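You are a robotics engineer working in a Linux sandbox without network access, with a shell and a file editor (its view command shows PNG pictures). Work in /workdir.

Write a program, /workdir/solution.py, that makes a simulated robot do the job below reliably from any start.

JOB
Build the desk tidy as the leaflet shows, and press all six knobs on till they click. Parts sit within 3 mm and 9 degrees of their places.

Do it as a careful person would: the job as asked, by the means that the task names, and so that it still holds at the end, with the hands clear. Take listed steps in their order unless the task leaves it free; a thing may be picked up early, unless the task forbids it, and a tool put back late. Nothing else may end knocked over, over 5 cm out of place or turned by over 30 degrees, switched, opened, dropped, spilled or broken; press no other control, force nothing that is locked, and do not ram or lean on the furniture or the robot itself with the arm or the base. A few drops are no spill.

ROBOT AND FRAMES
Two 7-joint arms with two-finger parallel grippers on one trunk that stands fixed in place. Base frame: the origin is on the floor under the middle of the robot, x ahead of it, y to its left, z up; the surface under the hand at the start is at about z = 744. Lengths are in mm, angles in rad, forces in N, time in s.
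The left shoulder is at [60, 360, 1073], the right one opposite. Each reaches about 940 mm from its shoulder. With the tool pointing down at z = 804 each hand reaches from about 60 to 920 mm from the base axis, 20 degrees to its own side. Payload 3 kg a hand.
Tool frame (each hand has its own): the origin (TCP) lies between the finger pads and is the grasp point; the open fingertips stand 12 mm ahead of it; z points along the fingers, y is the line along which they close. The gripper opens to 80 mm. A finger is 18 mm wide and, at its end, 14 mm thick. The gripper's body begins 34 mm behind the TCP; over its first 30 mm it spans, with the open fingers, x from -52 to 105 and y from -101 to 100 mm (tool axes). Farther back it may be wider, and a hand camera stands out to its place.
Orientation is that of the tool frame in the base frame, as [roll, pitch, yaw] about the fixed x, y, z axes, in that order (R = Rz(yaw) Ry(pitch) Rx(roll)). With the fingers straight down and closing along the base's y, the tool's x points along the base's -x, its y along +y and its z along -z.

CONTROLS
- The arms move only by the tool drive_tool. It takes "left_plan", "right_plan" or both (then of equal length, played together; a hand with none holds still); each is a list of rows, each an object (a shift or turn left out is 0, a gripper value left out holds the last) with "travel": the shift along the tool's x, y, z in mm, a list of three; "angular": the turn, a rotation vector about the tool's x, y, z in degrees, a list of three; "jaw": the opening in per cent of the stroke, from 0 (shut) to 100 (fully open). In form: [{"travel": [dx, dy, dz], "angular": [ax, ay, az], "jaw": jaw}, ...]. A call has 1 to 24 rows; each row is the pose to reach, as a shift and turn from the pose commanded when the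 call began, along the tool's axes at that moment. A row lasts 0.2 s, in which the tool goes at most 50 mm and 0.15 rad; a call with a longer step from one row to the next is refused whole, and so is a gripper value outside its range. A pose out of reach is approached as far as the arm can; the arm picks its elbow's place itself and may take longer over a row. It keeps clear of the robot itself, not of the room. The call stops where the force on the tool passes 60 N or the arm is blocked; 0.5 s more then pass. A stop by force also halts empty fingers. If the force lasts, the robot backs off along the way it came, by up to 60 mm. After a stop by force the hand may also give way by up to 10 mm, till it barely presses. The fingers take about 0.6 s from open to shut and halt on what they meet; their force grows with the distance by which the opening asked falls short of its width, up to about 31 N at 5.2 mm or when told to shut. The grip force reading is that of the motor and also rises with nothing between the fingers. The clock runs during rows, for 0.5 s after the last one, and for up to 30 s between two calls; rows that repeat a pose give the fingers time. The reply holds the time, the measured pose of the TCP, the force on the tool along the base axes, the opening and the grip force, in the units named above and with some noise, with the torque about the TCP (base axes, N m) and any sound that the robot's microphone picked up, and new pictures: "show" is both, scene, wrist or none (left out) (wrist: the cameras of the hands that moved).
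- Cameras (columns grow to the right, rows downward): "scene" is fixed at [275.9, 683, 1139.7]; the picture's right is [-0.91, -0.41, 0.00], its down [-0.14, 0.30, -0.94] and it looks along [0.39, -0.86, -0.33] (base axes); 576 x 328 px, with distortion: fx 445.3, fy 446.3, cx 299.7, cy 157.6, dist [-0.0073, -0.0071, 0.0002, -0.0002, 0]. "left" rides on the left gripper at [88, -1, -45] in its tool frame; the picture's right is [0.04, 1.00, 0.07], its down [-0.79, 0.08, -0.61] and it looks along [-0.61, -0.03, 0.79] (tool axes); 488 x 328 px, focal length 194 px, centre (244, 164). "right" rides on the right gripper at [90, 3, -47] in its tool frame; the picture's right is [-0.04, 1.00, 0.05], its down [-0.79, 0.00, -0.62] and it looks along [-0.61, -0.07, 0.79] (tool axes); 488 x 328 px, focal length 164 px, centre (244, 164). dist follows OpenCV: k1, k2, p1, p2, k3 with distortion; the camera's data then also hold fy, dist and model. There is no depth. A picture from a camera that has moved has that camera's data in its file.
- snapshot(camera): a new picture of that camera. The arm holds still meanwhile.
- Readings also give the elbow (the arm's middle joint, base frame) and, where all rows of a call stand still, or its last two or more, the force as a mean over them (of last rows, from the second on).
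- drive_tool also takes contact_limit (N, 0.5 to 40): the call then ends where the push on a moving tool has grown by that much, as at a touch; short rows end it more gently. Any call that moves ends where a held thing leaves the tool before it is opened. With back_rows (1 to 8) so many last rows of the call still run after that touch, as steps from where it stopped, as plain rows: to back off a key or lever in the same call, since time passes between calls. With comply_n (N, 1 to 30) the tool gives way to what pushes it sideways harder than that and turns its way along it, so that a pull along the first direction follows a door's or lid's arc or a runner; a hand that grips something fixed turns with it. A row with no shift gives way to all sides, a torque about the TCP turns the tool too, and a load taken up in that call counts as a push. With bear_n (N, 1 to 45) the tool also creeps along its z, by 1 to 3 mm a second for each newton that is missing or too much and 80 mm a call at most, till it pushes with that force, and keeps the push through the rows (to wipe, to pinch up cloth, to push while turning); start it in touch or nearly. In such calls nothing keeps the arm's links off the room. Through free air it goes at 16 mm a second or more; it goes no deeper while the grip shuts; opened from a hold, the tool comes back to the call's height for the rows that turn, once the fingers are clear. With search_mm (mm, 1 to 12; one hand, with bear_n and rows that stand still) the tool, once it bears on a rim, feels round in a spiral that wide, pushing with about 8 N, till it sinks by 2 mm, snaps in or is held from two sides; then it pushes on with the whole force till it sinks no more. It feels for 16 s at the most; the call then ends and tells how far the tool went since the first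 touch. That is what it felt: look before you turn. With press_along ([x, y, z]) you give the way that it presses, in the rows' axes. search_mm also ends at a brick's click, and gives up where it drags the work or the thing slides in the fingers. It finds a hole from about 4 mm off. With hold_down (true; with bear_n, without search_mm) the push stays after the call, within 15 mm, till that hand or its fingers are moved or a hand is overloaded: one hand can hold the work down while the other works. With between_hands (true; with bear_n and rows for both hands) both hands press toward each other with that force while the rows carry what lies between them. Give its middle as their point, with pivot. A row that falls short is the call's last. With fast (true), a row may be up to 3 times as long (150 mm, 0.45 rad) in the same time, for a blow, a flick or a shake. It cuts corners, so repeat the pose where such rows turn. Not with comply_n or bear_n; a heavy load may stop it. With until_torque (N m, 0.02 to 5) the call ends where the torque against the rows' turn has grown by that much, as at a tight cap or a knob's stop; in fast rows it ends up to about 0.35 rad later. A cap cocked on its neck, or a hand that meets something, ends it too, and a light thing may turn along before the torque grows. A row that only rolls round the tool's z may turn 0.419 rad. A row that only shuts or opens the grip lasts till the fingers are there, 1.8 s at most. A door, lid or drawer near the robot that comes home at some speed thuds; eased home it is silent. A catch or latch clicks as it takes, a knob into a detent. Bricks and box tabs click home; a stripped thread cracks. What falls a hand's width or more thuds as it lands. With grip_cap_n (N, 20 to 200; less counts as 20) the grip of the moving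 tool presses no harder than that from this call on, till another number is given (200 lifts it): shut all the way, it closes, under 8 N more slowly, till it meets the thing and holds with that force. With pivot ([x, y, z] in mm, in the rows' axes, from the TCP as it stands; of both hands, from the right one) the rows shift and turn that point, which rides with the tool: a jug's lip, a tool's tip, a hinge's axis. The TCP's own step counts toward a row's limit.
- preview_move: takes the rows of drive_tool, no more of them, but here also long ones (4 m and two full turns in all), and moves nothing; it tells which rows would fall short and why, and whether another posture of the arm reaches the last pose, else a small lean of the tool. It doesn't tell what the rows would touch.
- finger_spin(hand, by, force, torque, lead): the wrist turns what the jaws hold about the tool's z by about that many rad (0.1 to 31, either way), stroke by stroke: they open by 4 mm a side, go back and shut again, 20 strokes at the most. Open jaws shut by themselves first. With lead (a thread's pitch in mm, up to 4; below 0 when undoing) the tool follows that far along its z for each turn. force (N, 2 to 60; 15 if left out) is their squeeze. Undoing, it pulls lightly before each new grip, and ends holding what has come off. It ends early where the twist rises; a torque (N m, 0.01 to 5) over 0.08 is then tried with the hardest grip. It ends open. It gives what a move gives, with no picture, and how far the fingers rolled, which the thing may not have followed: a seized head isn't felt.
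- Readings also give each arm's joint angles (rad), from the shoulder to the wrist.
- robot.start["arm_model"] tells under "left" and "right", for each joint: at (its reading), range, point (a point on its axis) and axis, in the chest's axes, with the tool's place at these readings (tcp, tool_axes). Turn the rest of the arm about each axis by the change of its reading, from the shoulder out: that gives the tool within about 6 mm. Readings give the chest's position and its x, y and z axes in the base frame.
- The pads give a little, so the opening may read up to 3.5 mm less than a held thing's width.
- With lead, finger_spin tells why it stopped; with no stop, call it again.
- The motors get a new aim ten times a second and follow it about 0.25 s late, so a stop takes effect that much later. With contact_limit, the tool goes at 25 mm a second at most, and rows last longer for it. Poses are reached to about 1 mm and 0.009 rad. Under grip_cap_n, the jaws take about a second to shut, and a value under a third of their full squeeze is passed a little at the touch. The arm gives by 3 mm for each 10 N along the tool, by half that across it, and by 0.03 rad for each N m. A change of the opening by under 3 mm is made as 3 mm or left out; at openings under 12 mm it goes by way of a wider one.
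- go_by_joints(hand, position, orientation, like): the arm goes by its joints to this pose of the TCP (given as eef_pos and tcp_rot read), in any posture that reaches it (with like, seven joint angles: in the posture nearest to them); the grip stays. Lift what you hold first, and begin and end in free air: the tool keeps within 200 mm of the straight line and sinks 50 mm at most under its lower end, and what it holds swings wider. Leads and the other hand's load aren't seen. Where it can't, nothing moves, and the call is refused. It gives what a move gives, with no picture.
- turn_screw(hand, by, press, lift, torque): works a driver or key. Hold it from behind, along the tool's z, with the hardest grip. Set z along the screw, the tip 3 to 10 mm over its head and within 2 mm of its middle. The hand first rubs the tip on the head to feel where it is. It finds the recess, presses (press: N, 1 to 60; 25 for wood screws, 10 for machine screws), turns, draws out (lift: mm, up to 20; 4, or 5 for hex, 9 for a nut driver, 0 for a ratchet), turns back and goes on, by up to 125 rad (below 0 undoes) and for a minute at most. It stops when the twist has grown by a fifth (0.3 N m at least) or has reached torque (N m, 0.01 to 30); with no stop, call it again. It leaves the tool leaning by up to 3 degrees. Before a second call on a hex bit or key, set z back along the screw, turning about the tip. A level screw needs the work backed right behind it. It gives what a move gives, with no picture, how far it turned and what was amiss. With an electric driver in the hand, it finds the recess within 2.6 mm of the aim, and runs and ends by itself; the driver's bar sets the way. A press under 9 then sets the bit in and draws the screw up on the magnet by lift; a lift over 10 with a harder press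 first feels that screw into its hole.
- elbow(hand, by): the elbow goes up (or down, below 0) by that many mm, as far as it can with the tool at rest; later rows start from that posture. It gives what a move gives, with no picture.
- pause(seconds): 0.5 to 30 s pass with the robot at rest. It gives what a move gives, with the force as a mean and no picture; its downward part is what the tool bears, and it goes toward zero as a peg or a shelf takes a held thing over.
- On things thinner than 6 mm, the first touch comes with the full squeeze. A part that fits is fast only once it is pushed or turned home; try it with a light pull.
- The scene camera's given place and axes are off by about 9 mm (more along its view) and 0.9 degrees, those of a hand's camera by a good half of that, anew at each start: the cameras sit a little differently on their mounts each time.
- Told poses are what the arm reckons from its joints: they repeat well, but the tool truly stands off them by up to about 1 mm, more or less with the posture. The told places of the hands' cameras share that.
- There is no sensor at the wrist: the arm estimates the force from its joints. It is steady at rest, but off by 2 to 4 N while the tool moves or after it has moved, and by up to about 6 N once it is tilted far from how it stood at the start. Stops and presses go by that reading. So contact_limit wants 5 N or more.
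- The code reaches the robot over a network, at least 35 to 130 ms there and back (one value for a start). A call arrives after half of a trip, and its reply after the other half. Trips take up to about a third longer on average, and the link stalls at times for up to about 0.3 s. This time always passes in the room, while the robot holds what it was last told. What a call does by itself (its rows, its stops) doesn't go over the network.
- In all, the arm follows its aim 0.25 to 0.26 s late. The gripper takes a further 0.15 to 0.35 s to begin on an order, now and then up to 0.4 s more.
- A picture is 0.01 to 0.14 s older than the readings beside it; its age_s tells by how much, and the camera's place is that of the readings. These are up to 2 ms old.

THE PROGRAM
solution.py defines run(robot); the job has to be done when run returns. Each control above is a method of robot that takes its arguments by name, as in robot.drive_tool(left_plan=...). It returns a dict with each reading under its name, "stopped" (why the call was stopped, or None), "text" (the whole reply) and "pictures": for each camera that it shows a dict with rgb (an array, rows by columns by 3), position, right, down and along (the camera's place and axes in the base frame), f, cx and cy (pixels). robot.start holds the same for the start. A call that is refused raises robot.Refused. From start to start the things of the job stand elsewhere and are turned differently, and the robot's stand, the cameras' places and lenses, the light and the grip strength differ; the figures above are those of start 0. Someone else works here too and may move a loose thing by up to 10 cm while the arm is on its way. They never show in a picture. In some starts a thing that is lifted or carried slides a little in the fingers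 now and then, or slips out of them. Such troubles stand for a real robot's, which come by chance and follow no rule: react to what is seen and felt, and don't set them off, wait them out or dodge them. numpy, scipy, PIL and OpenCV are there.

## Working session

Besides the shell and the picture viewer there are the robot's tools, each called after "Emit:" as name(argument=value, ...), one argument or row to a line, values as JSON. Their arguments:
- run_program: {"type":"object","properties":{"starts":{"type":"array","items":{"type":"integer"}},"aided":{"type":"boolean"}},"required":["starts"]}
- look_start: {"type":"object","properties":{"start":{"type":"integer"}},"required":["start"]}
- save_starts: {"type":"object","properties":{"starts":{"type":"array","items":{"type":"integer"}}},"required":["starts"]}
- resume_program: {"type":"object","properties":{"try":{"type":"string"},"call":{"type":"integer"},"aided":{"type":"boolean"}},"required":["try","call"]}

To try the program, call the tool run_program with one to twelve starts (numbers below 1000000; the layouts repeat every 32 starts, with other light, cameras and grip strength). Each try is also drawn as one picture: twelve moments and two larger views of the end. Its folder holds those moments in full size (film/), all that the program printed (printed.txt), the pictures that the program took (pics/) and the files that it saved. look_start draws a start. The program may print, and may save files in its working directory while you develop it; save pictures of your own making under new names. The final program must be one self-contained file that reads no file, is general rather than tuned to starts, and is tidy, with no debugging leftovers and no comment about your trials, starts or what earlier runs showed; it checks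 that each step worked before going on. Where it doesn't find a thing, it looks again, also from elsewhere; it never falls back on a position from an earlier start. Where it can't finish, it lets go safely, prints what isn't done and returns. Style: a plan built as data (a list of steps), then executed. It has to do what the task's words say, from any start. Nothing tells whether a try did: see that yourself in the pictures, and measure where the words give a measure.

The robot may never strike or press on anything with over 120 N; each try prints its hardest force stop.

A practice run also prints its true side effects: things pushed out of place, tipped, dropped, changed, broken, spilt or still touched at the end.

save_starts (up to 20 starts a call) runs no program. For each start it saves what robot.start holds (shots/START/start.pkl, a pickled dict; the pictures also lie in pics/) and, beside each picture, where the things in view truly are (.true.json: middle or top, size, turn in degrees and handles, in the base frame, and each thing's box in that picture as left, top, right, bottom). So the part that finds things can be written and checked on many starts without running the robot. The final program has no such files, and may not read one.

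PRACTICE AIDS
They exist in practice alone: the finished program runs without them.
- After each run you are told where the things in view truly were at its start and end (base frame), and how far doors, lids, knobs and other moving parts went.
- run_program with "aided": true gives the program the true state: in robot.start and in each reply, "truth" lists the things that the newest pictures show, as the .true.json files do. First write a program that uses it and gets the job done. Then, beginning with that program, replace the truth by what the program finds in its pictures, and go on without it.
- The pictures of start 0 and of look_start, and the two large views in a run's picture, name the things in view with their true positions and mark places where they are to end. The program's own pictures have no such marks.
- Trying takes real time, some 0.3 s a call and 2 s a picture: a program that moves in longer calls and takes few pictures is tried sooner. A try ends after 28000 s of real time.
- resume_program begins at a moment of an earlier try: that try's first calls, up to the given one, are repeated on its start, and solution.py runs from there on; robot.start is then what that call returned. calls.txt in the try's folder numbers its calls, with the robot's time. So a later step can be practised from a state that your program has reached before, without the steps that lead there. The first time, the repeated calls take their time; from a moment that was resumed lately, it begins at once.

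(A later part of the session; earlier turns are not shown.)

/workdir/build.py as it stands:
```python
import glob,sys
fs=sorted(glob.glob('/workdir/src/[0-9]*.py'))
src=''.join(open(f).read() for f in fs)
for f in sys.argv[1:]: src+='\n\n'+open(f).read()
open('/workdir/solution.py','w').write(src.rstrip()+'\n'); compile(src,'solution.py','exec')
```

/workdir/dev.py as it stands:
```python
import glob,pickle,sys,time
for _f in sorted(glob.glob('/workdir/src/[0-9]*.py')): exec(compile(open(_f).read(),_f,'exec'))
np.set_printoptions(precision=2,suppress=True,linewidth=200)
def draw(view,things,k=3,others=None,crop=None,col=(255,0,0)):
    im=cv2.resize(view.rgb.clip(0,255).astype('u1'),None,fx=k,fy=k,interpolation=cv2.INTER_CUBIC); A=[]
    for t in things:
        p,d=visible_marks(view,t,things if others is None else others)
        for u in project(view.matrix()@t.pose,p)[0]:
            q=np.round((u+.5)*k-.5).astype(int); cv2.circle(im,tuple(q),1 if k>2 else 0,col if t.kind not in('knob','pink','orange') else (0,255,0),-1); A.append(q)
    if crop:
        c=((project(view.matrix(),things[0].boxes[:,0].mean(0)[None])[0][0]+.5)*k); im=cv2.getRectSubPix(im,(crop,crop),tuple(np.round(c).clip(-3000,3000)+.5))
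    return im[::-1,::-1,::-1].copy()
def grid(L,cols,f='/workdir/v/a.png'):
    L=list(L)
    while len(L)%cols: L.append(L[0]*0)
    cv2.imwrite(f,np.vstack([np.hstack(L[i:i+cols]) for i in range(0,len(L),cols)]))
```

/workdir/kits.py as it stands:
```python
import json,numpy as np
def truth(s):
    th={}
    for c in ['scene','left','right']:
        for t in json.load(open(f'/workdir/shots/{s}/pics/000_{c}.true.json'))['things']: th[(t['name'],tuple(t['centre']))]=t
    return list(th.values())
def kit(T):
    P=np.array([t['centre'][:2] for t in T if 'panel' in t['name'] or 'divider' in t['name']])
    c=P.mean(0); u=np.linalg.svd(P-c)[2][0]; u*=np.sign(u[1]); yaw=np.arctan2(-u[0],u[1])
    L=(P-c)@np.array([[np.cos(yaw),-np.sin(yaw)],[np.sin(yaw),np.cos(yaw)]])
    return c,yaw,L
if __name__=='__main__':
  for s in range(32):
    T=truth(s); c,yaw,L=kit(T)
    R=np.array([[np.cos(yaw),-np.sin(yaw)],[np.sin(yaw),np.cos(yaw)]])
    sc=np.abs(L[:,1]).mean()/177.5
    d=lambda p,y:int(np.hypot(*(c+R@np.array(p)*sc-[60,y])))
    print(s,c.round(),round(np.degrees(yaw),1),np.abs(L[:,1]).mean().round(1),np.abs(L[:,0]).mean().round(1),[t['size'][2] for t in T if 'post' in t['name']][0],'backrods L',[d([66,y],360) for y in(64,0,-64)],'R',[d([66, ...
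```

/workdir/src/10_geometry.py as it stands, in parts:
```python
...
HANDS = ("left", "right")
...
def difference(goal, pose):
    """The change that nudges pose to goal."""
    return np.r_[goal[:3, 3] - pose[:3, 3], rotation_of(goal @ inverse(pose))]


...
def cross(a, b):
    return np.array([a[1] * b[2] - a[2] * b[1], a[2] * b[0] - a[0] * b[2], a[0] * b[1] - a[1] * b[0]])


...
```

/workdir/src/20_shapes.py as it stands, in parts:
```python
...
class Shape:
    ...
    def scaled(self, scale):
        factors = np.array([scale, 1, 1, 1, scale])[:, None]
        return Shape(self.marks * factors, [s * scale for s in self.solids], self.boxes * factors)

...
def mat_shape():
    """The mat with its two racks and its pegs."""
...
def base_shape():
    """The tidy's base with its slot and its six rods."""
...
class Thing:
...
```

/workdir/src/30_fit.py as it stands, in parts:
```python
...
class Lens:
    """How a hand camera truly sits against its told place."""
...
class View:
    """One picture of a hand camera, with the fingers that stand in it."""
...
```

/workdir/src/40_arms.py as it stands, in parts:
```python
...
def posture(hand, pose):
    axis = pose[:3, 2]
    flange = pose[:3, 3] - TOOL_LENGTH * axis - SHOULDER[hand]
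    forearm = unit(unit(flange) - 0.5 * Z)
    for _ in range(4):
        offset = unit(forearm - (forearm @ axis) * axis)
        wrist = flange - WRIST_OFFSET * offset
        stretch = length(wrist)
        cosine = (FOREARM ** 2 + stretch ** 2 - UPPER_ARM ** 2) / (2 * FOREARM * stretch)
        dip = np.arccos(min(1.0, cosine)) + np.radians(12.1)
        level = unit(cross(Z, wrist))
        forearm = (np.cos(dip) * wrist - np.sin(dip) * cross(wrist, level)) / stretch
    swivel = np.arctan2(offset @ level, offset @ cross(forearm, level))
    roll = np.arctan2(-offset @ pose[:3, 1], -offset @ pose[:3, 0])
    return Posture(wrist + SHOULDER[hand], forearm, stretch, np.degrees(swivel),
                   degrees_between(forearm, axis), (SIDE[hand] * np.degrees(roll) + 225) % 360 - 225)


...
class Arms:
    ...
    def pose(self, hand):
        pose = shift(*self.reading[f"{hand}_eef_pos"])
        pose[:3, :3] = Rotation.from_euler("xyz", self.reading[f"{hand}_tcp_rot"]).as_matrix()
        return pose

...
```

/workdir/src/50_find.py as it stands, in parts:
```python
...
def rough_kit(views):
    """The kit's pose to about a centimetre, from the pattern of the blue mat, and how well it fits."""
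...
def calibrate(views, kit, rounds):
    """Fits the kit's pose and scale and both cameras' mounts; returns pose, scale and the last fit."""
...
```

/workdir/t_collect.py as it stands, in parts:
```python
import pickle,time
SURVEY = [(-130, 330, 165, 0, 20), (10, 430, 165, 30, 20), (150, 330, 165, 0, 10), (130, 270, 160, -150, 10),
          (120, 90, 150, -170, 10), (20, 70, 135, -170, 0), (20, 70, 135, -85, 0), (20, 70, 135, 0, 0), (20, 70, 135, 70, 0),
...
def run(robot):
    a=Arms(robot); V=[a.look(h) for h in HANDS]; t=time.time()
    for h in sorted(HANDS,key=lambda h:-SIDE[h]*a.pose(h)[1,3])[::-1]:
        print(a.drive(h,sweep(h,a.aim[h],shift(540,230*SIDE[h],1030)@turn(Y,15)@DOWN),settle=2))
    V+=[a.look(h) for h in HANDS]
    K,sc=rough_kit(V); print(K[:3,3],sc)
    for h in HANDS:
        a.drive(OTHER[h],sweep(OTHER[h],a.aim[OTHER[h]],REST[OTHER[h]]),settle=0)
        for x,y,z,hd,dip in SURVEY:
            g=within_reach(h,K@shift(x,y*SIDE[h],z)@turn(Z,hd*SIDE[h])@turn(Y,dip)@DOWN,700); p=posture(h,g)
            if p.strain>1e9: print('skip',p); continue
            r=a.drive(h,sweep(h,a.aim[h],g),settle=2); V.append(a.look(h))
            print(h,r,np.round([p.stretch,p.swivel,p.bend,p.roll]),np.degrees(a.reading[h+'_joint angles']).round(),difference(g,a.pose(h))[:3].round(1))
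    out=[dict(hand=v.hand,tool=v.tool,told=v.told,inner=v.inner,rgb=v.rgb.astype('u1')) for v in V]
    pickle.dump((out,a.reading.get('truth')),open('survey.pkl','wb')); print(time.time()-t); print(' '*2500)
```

```bash
cd /workdir && ls runs runs/007_start127 && cat runs/007_start127/printed.txt | head -40 && cat m6.py | head -60; python -c "
import pickle
d=pickle.load(open('shots/0/start.pkl','rb')); print(d.keys()); print(d['arm_model'])"
```

```text
runs:
002_start1
004_start0
005_start1
006_start33
007_start105
007_start127

runs/007_start127:
calls.txt
film
film.png
pics
printed.txt
solution.py
survey.pkl
None
None
[ 700.  -120.   754.5] 0.14117634
left None [605.  -1.  75.  -2.] [12. 32.  1. 93. -1. 75. -2.] [0.4 0.1 0. ]
skip Posture(wrist=array([ 755.10806293,  318.96021245, 1142.73827003]), forearm=array([ 0.9462241 , -0.0558659 , -0.31865176]), stretch=np.float64(699.802050310195), swivel=np.float64(-173.66116927240284), bend=np.float64(90.4709951912644), roll=np.float64(17.39115499678678))
left None [700.  -0.  81.  -2.] [12. 55.  1. 54. -1. 81. -2.] [-0.5  0.3  0. ]
left None [ 700.   -6.   60. -144.] [   7.   60.   20.   52.  -26.   63. -138.] [-0.1  0.1 -0.4]
left None [ 700.   -5.   58. -154.] [  17.   62.   24.   52.  -28.   62. -145.] [ 0.3  0.2 -0.1]
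left None [ 700.   -0.   68. -153.] [  18.   61.   26.   54.  -25.   70. -144.] [ 0.5  0.5 -0.5]
left None [700.  -0.  68. -68.] [ 24.  60.  14.  53. -13.  68. -64.] [ 0.3  0.2 -0.2]
left None [700.  -0.  68.  17.] [31. 58.  2. 54. -1. 67. 17.] [ 0.1  0.1 -0.7]
left None [700.  -0.  68.  87.] [36. 59. -8. 54.  8. 68. 84.] [ 0.2  0.1 -0.6]
left None [700.  32.  84.  60.] [19. 59.  7. 54. 26. 83. 61.] [ 0.   0.5 -0.9]
skip Posture(wrist=array([ 660.69386985,    7.26061673, 1132.82314492]), forearm=array([ 0.81241248, -0.47706476, -0.33525389]), stretch=np.float64(699.1687968239623), swivel=np.float64(-170.9377284126373), bend=np.float64(104.25869062778453), roll=np.float64(14.983193289342154))
left None [613. -38.  66. -57.] [ 32.  38.   6.  90. -42.  68. -56.] [ 0.1  0.3 -0.3]
left None [700.  -1.  75. -11.] [21. 56.  6. 54. -6. 75. -9.] [0.9 0.7 0.1]
left None [677.   1.  84.   7.] [20. 40.  4. 66. -1. 84.  8.] [0.5 0.1 0.2]
right None [425.  -3.  60.   6.] [ -4.   4.  -3. 135.   3.  60.   6.] [-0.6 -0.5  0.7]
right None [552.  -9.  68.  20.] [-12.  24. -10. 107.  13.  69.  17.] [-0.2  1.  -0.2]
right None [662.  -1.  73.   5.] [-7. 44. -4. 73.  4. 72.  3.] [ 0.1 -0.1  0. ]
right None [ 585.   10.   42. -132.] [ -19.   34.   19.   97.  -24.   45. -123.] [-0.6 -0.1 -0.1]
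right None [ 627.    8.   46. -139.] [  -8.   43.   23.   85.  -28.   49. -129.] [0.2 0.5 0. ]
right None [ 575.    0.   47. -140.] [ -11.   36.   29.  100.  -22.   50. -127.] [ 0.1 -0.2 -0.3]
right None [575.   0.  47. -55.] [  2.  33.  14. 101. -10.  48. -50.] [-0.1  0.1  0.1]
right None [575.   0.  47.  30.] [ 16.  32.  -1. 101.   1.  47.  29.] [ 0.2  0.1 -0.5]
right None [575.   0.  47. 100.] [ 27.  33. -14. 101.  10.  47.  94.] [0.  0.  0.1]
right None [579. -40.  62.  57.] [  4.  32.   2. 100.  39.  61.  57.] [-0.3 -0.  -0.4]
right None [563. -17.  81.  22.] [  9.  27.   6. 105.  14.  80.  24.] [-0.3  0.5 -0.1]
right None [513.  34.  66. -41.] [ 15.  21.  10. 116. -37.  67. -39.] [0.1 0.2 0.1]
right None [637.   0.  63.  -1.] [ 1. 40.  4. 82. -3. 63.  0.] [-0.3  0.3  0.5]
right None [524.  -4.  67.  18.] [  2.   9.   3. 114.   3.  67.  18.] [0.4 0.5 0.5]
79.72046852111816
                                                                                                                                                                                                                                                                                                                                                                                                                                                                                                                                                                                                                                                                                                                                                                                                                                                                                                                                                                                                                                                                                                                                                                                                                                                                                                                                                                                                                                                                                                                                                                     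                                                                                                                                                                                                                                                                                                                                                                                                                                                                                                                                                                                                                                                                                                                                                                                                                                                                                                                                                                                                                               
from dev import *
from kits import truth,kit
V,K,s,mount=pickle.load(open('c1/cal.pkl','rb'))
from scipy.optimize import minimize
def P(x):
    a,b=np.meshgrid(np.arange(-180,180,1.5),np.arange(10,130,1.5)); return moved(K,s*np.stack([x[0]+b*np.sin(np.radians(x[1])),a,-10.5+b*np.cos(np.radians(x[1]))],-1))
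def cost(x):
    L=[]
    for i in (0,3,4,5,6,7,8,9,10):
        g=sample(V[i].rgb.mean(2),project(V[i].matrix(),P(x))[0],np.nan); L.append(np.clip(g-cv2.GaussianBlur(g,(0,0),3),-20,20))
    return -np.nansum(np.nansum(L,0)**2)/1e6
b=min(((cost((x,a)),x,a) for x in range(186,215,3) for a in range(26,48,2))); print(b); o=minimize(cost,b[1:],method='Nelder-Mead'); print(o.x)
L=[]
for n in range(32):
    T=truth(n); c,yaw,Lc=kit(T); sc=abs(Lc[:,1]).mean()/190; z=[t for t in T if 'teal' in t['name']][0]['centre'][2]-40.6*sc
    Kn=shift(*c,z)@turn(Z,np.degrees(yaw)); p=pickle.load(open(f'shots/{n}/start.pkl','rb'))['pictures']['scene']; v=View(p,'s',Lens(),np.eye(4),80)
    a,b=np.meshgrid(np.arange(260,-260,-2.5),np.arange(380,-20,-2.5)); x=o.x
    im=sample(v.rgb,project(v.matrix(),moved(Kn,sc*np.stack([x[0]+b*np.sin(np.radians(x[1])),a,-10.5+b*np.cos(np.radians(x[1]))],-1)))[0])[...,::-1].astype('u1').copy()
    cv2.rectangle(im,(int(45/2.5),int(60/2.5)),(int(475/2.5),int(380/2.5)),(0,0,255)); cv2.putText(im,f'{n} {sc:.2f}',(2,12),0,.45,(0,0,255)); L.append(im)
    print(n,' '.join(str((moved(inverse(Kn),t['centre'])/sc).round().astype(int)[:2].tolist())+('t%d/%d'%(t['tilt'],t['yaw']-np.degrees(yaw)) if t['tilt'] else '') for t in T if 'post' in t['name'] and (t['tilt'] or moved(inverse(Kn),t['centre'])[0]>100 and abs(moved(inverse(Kn),t['centre'])[1])<250 or abs(moved(inverse(Kn),t['centre'])[1])>350)).replace(', ',','),end='; ')
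grid(L,8)
dict_keys(['stopped', 'text', 't', 'left_eef_pos', 'left_tcp_rot', 'left_ft_force', 'left_ft_torque', 'left_finger_gap', 'left_grasp_force', 'left_joint angles', 'left_elbow', 'right_eef_pos', 'right_tcp_rot', 'right_ft_force', 'right_ft_torque', 'right_finger_gap', 'right_grasp_force', 'right_joint angles', 'right_elbow', 'chest position', 'chest axes', 'pictures', 'arm_model'])
{'left': {'at': [0.29182, 0.27978, 0.07906, 1.89333, -0.02705, 0.96918, 0.38258], 'range': [[-2.86234, 2.86234], [-1.72788, 1.72788], [-2.86234, 2.86234], [0.10472, 3.03687], [-2.86234, 2.86234], [-0.57596, 3.12414], [-3.64774, 2.07694]], 'point': [[60.0, 360.0, 0.0], [60.0, 360.0, 0.0], [143.6, 334.9, 303.7], [217.4, 305.9, 281.0], [555.2, 172.2, 131.8], [555.2, 172.2, 131.8], [636.9, 139.4, 24.8]], 'axis': [[0.0, 0.0, -1.0], [0.2877, 0.9577, 0.0], [-0.2645, 0.0795, -0.9611], [0.3595, 0.9329, -0.0218], [-0.7649, 0.308, 0.5657], [0.3738, 0.9275, 0.0005], [-0.0004, -0.0004, 1.0]], 'slides': [False, False, False, False, False, False, False], 'tcp': [636.9, 139.4, -75.2], 'tool_axes': [[-1.0, 0.0005, -0.0004], [0.0005, 1.0, 0.0004], [0.0004, 0.0004, -1.0]]}, 'right': {'at': [0.1768, -0.39549, 0.10053, 2.52654, 0.04573, 1.00967, 0.24522], 'range': [[-2.86234, 2.86234], [-1.72788, 1.72788], [-2.86234, 2.86234], [0.10472, 3.03687], [-2.86234, 2.86234], [-0.57596, 3.12414], [-3.64774, 2.07694]], 'point': [[60.0, -360.0, 0.0], [60.0, -360.0, 0.0], [-59.8, -381.4, 291.6], [13.3, -359.9, 323.2], [370.2, -266.7, 188.5], [370.2, -266.7, 188.5], [455.6, -245.4, 81.4]], 'axis': [[0.0, 0.0, 1.0], [-0.1758, 0.9844, 0.0], [-0.3792, -0.0677, 0.9228], [-0.2661, 0.9632, -0.0387], [0.8211, 0.2055, -0.5326], [-0.2428, 0.9701, 0.0], [-0.0005, -0.0001, -1.0]], 'slides': [False, False, False, False, False, False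, False], 'tcp': [455.5, -245.4, -18.6], 'tool_axes': [[-1.0, -0.0001, 0.0005], [-0.0001, 1.0, -0.0001], [-0.0005, -0.0001, -1.0]]}}
```

View /workdir/start0/pics/000_scene.png

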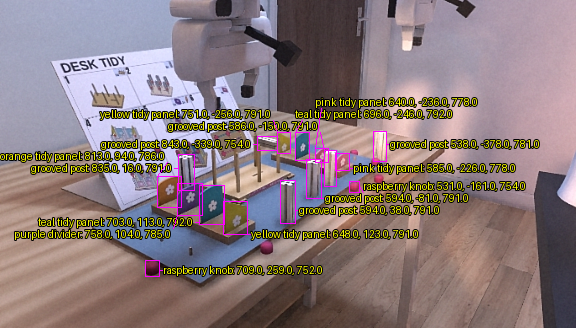

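```bash
cd /workdir && python - <<'E'
import re
p='src/40_arms.py'; s=open(p).read()
s=s.replace("swivel = np.arctan2(offset @ level, offset @ cross(forearm, level))","swivel = np.arctan2(axis @ level, axis @ cross(level, forearm))")
open(p,'w').write(s)
E
cat >> dev.py <<'E'
def load_survey(path):
    out,T=pickle.load(open(path,'rb')); lens={h:Lens() for h in HANDS}; V=[]
    for o in out:
        t=o['told']; I=o['inner']
        V.append(View(dict(position=t[:3,3],right=t[:3,0],down=t[:3,1],along=t[:3,2],f=I[0,0],fy=I[1,1],cx=I[0,2]+.5,cy=I[1,2]+.5,rgb=o['rgb']),o['hand'],lens[o['hand']],o['tool'],o.get('gap',80)))
    return V,T
E
cat > m7.py <<'E'
from dev import *
for n in ('127','105'):
    V,T=load_survey(f'runs/007_start{n}/survey.pkl')
    K,sc=rough_kit(V[:4]); t=time.time()
    K,s,fit=calibrate(V,K,[(10,8,6),(5,4,3),(2,1.5,1.5)])
    print(n,K[:3,3],s,fit.agreement,fit.count,time.time()-t,[difference(v.lens.error,np.eye(4))*[1,1,1,1e3,1e3,1e3] for v in V[:2]],fit.values[19:].std())
    whole=Thing('kit',(mat_shape()+base_shape()).scaled(s),K)
    grid([cv2.resize(draw(v,[whole],2),None,fx=.33,fy=.33,interpolation=cv2.INTER_AREA) for v in V],6,f'v/{n}.png')
E
python m7.py
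```

```text
127 [ 705.56 -110.59  744.26] 0.9343485811583768 0.91284484 9935 1.2369325160980225 [array([ 3.85,  0.17,  9.11, 10.9 ,  9.71, -2.39]), array([-4.48,  2.65,  0.43,  2.18,  3.33,  2.68])] 0.35868872966212134
105 [613.23 101.27 754.45] 0.9442200580850038 0.9164201 10244 1.2999823093414307 [array([-3.1 , -0.16, -2.01,  2.46, -6.7 , -0.98]), array([-0.18,  1.92,  5.78,  2.38, -0.17, -0.15])] 0.17216856943336376
```

View /workdir/v/105.png

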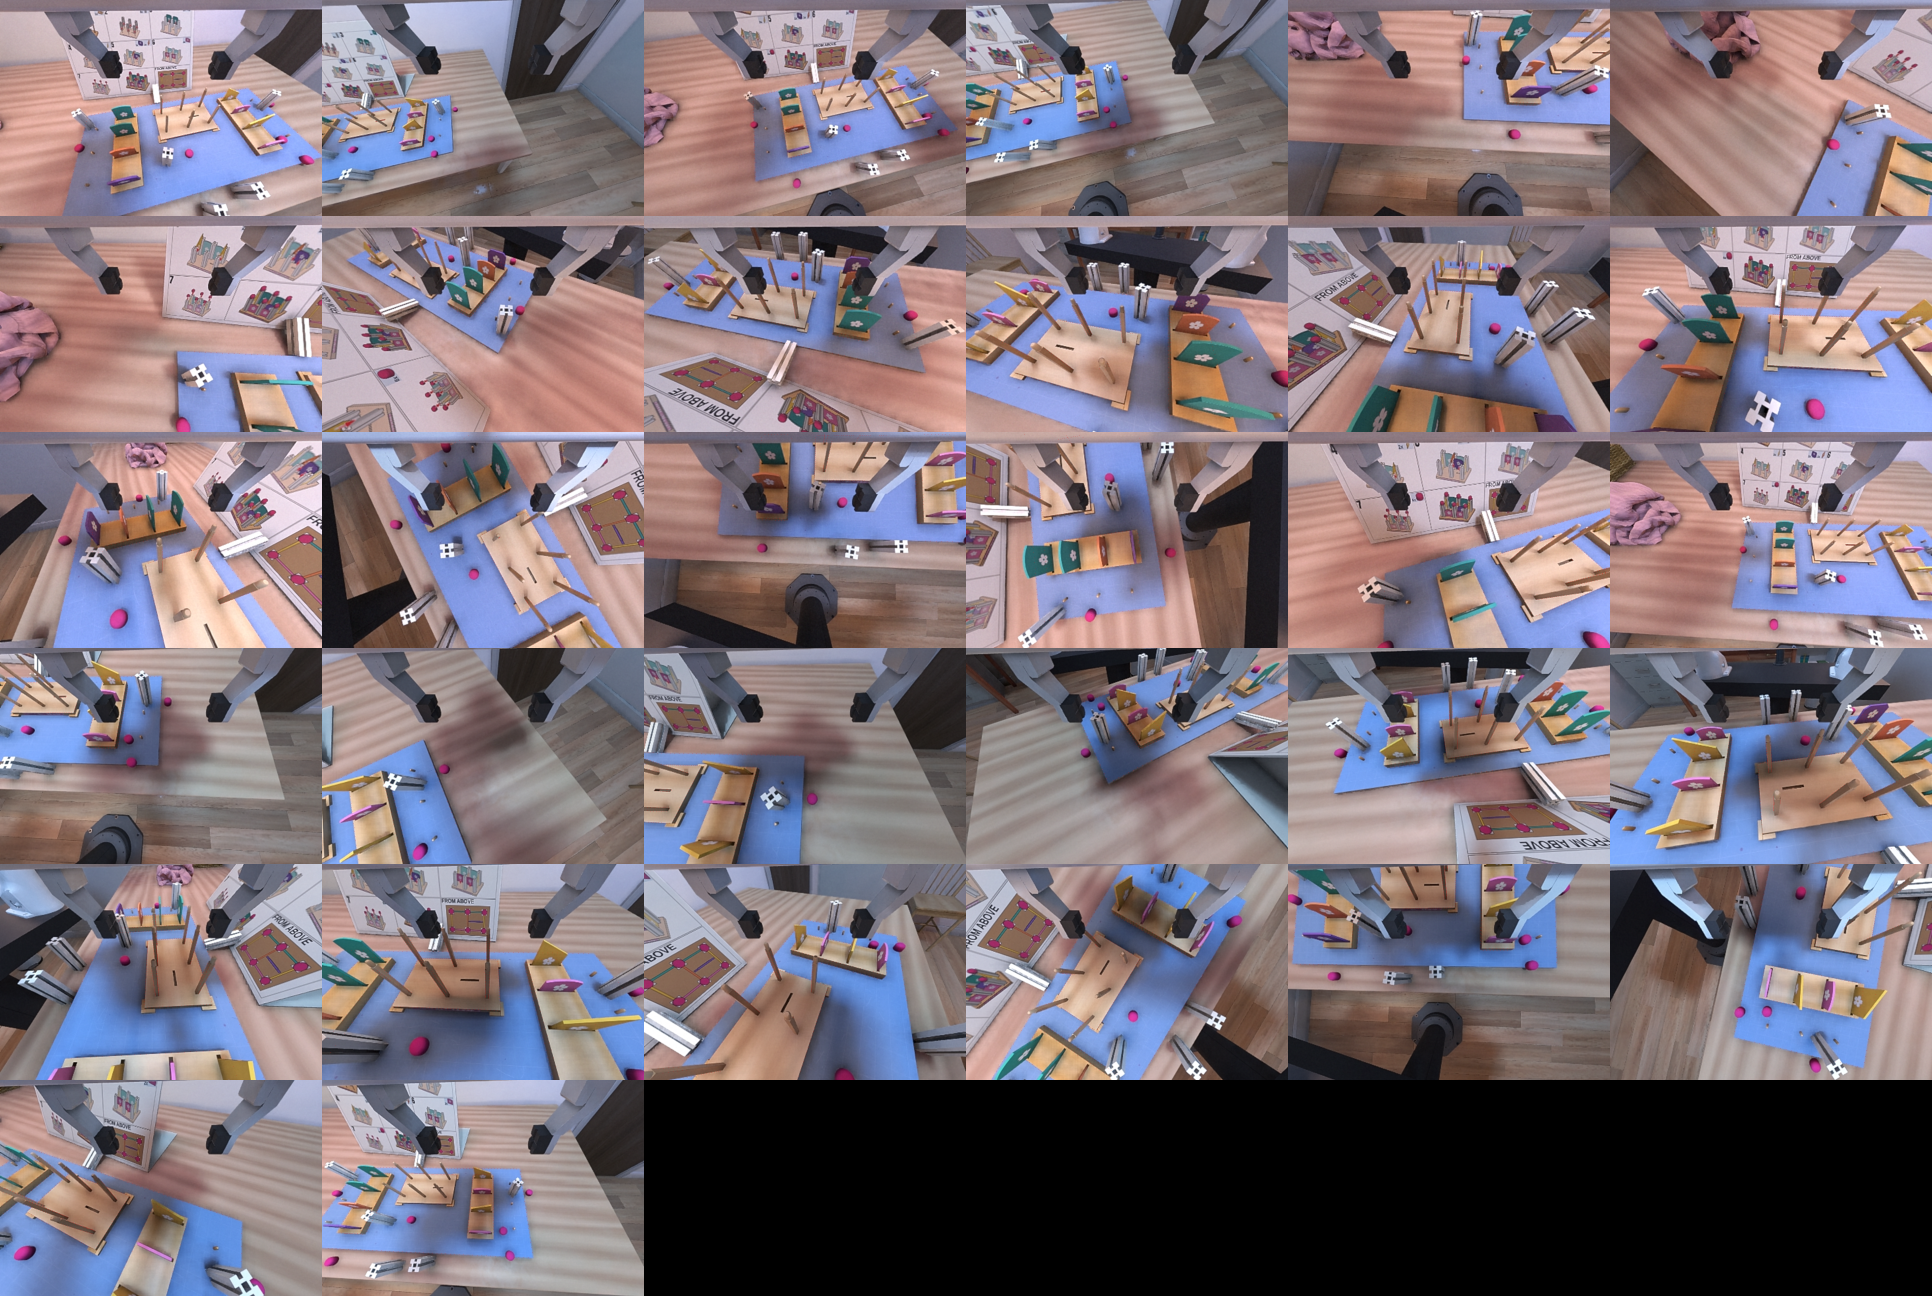

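```bash
cd /workdir && python - <<'E'
s=open('t_collect.py').read()
s=s.replace("[(-130, 330, 165, 0, 20), (10, 430, 165, 30, 20), (150, 330, 165, 0, 10),","[(-90, 290, 165, 60, 20), (-130, 300, 165, 0, 20), (-20, 330, 165, -50, 20), (140, 310, 165, 0, 10),")
s=s.replace("            print(h,r,np.round([p.stretch,p.swivel,p.bend,p.roll]),np.degrees(a.reading[h+'_joint angles']).round(),difference(g,a.pose(h))[:3].round(1))\n","            print(h,r,np.round([p.stretch,p.swivel,p.bend,p.roll]),np.degrees(a.reading[h+'_joint angles']).round(),difference(g,a.pose(h))[:3].round(1))\n")
s=s.replace("    pickle.dump((out,a.reading.get('truth'))","    pickle.dump((out,robot.start.get('truth'))")
open('t_collect.py','w').write(s)
E
python build.py t_collect.py
```

```text
(no output)
```

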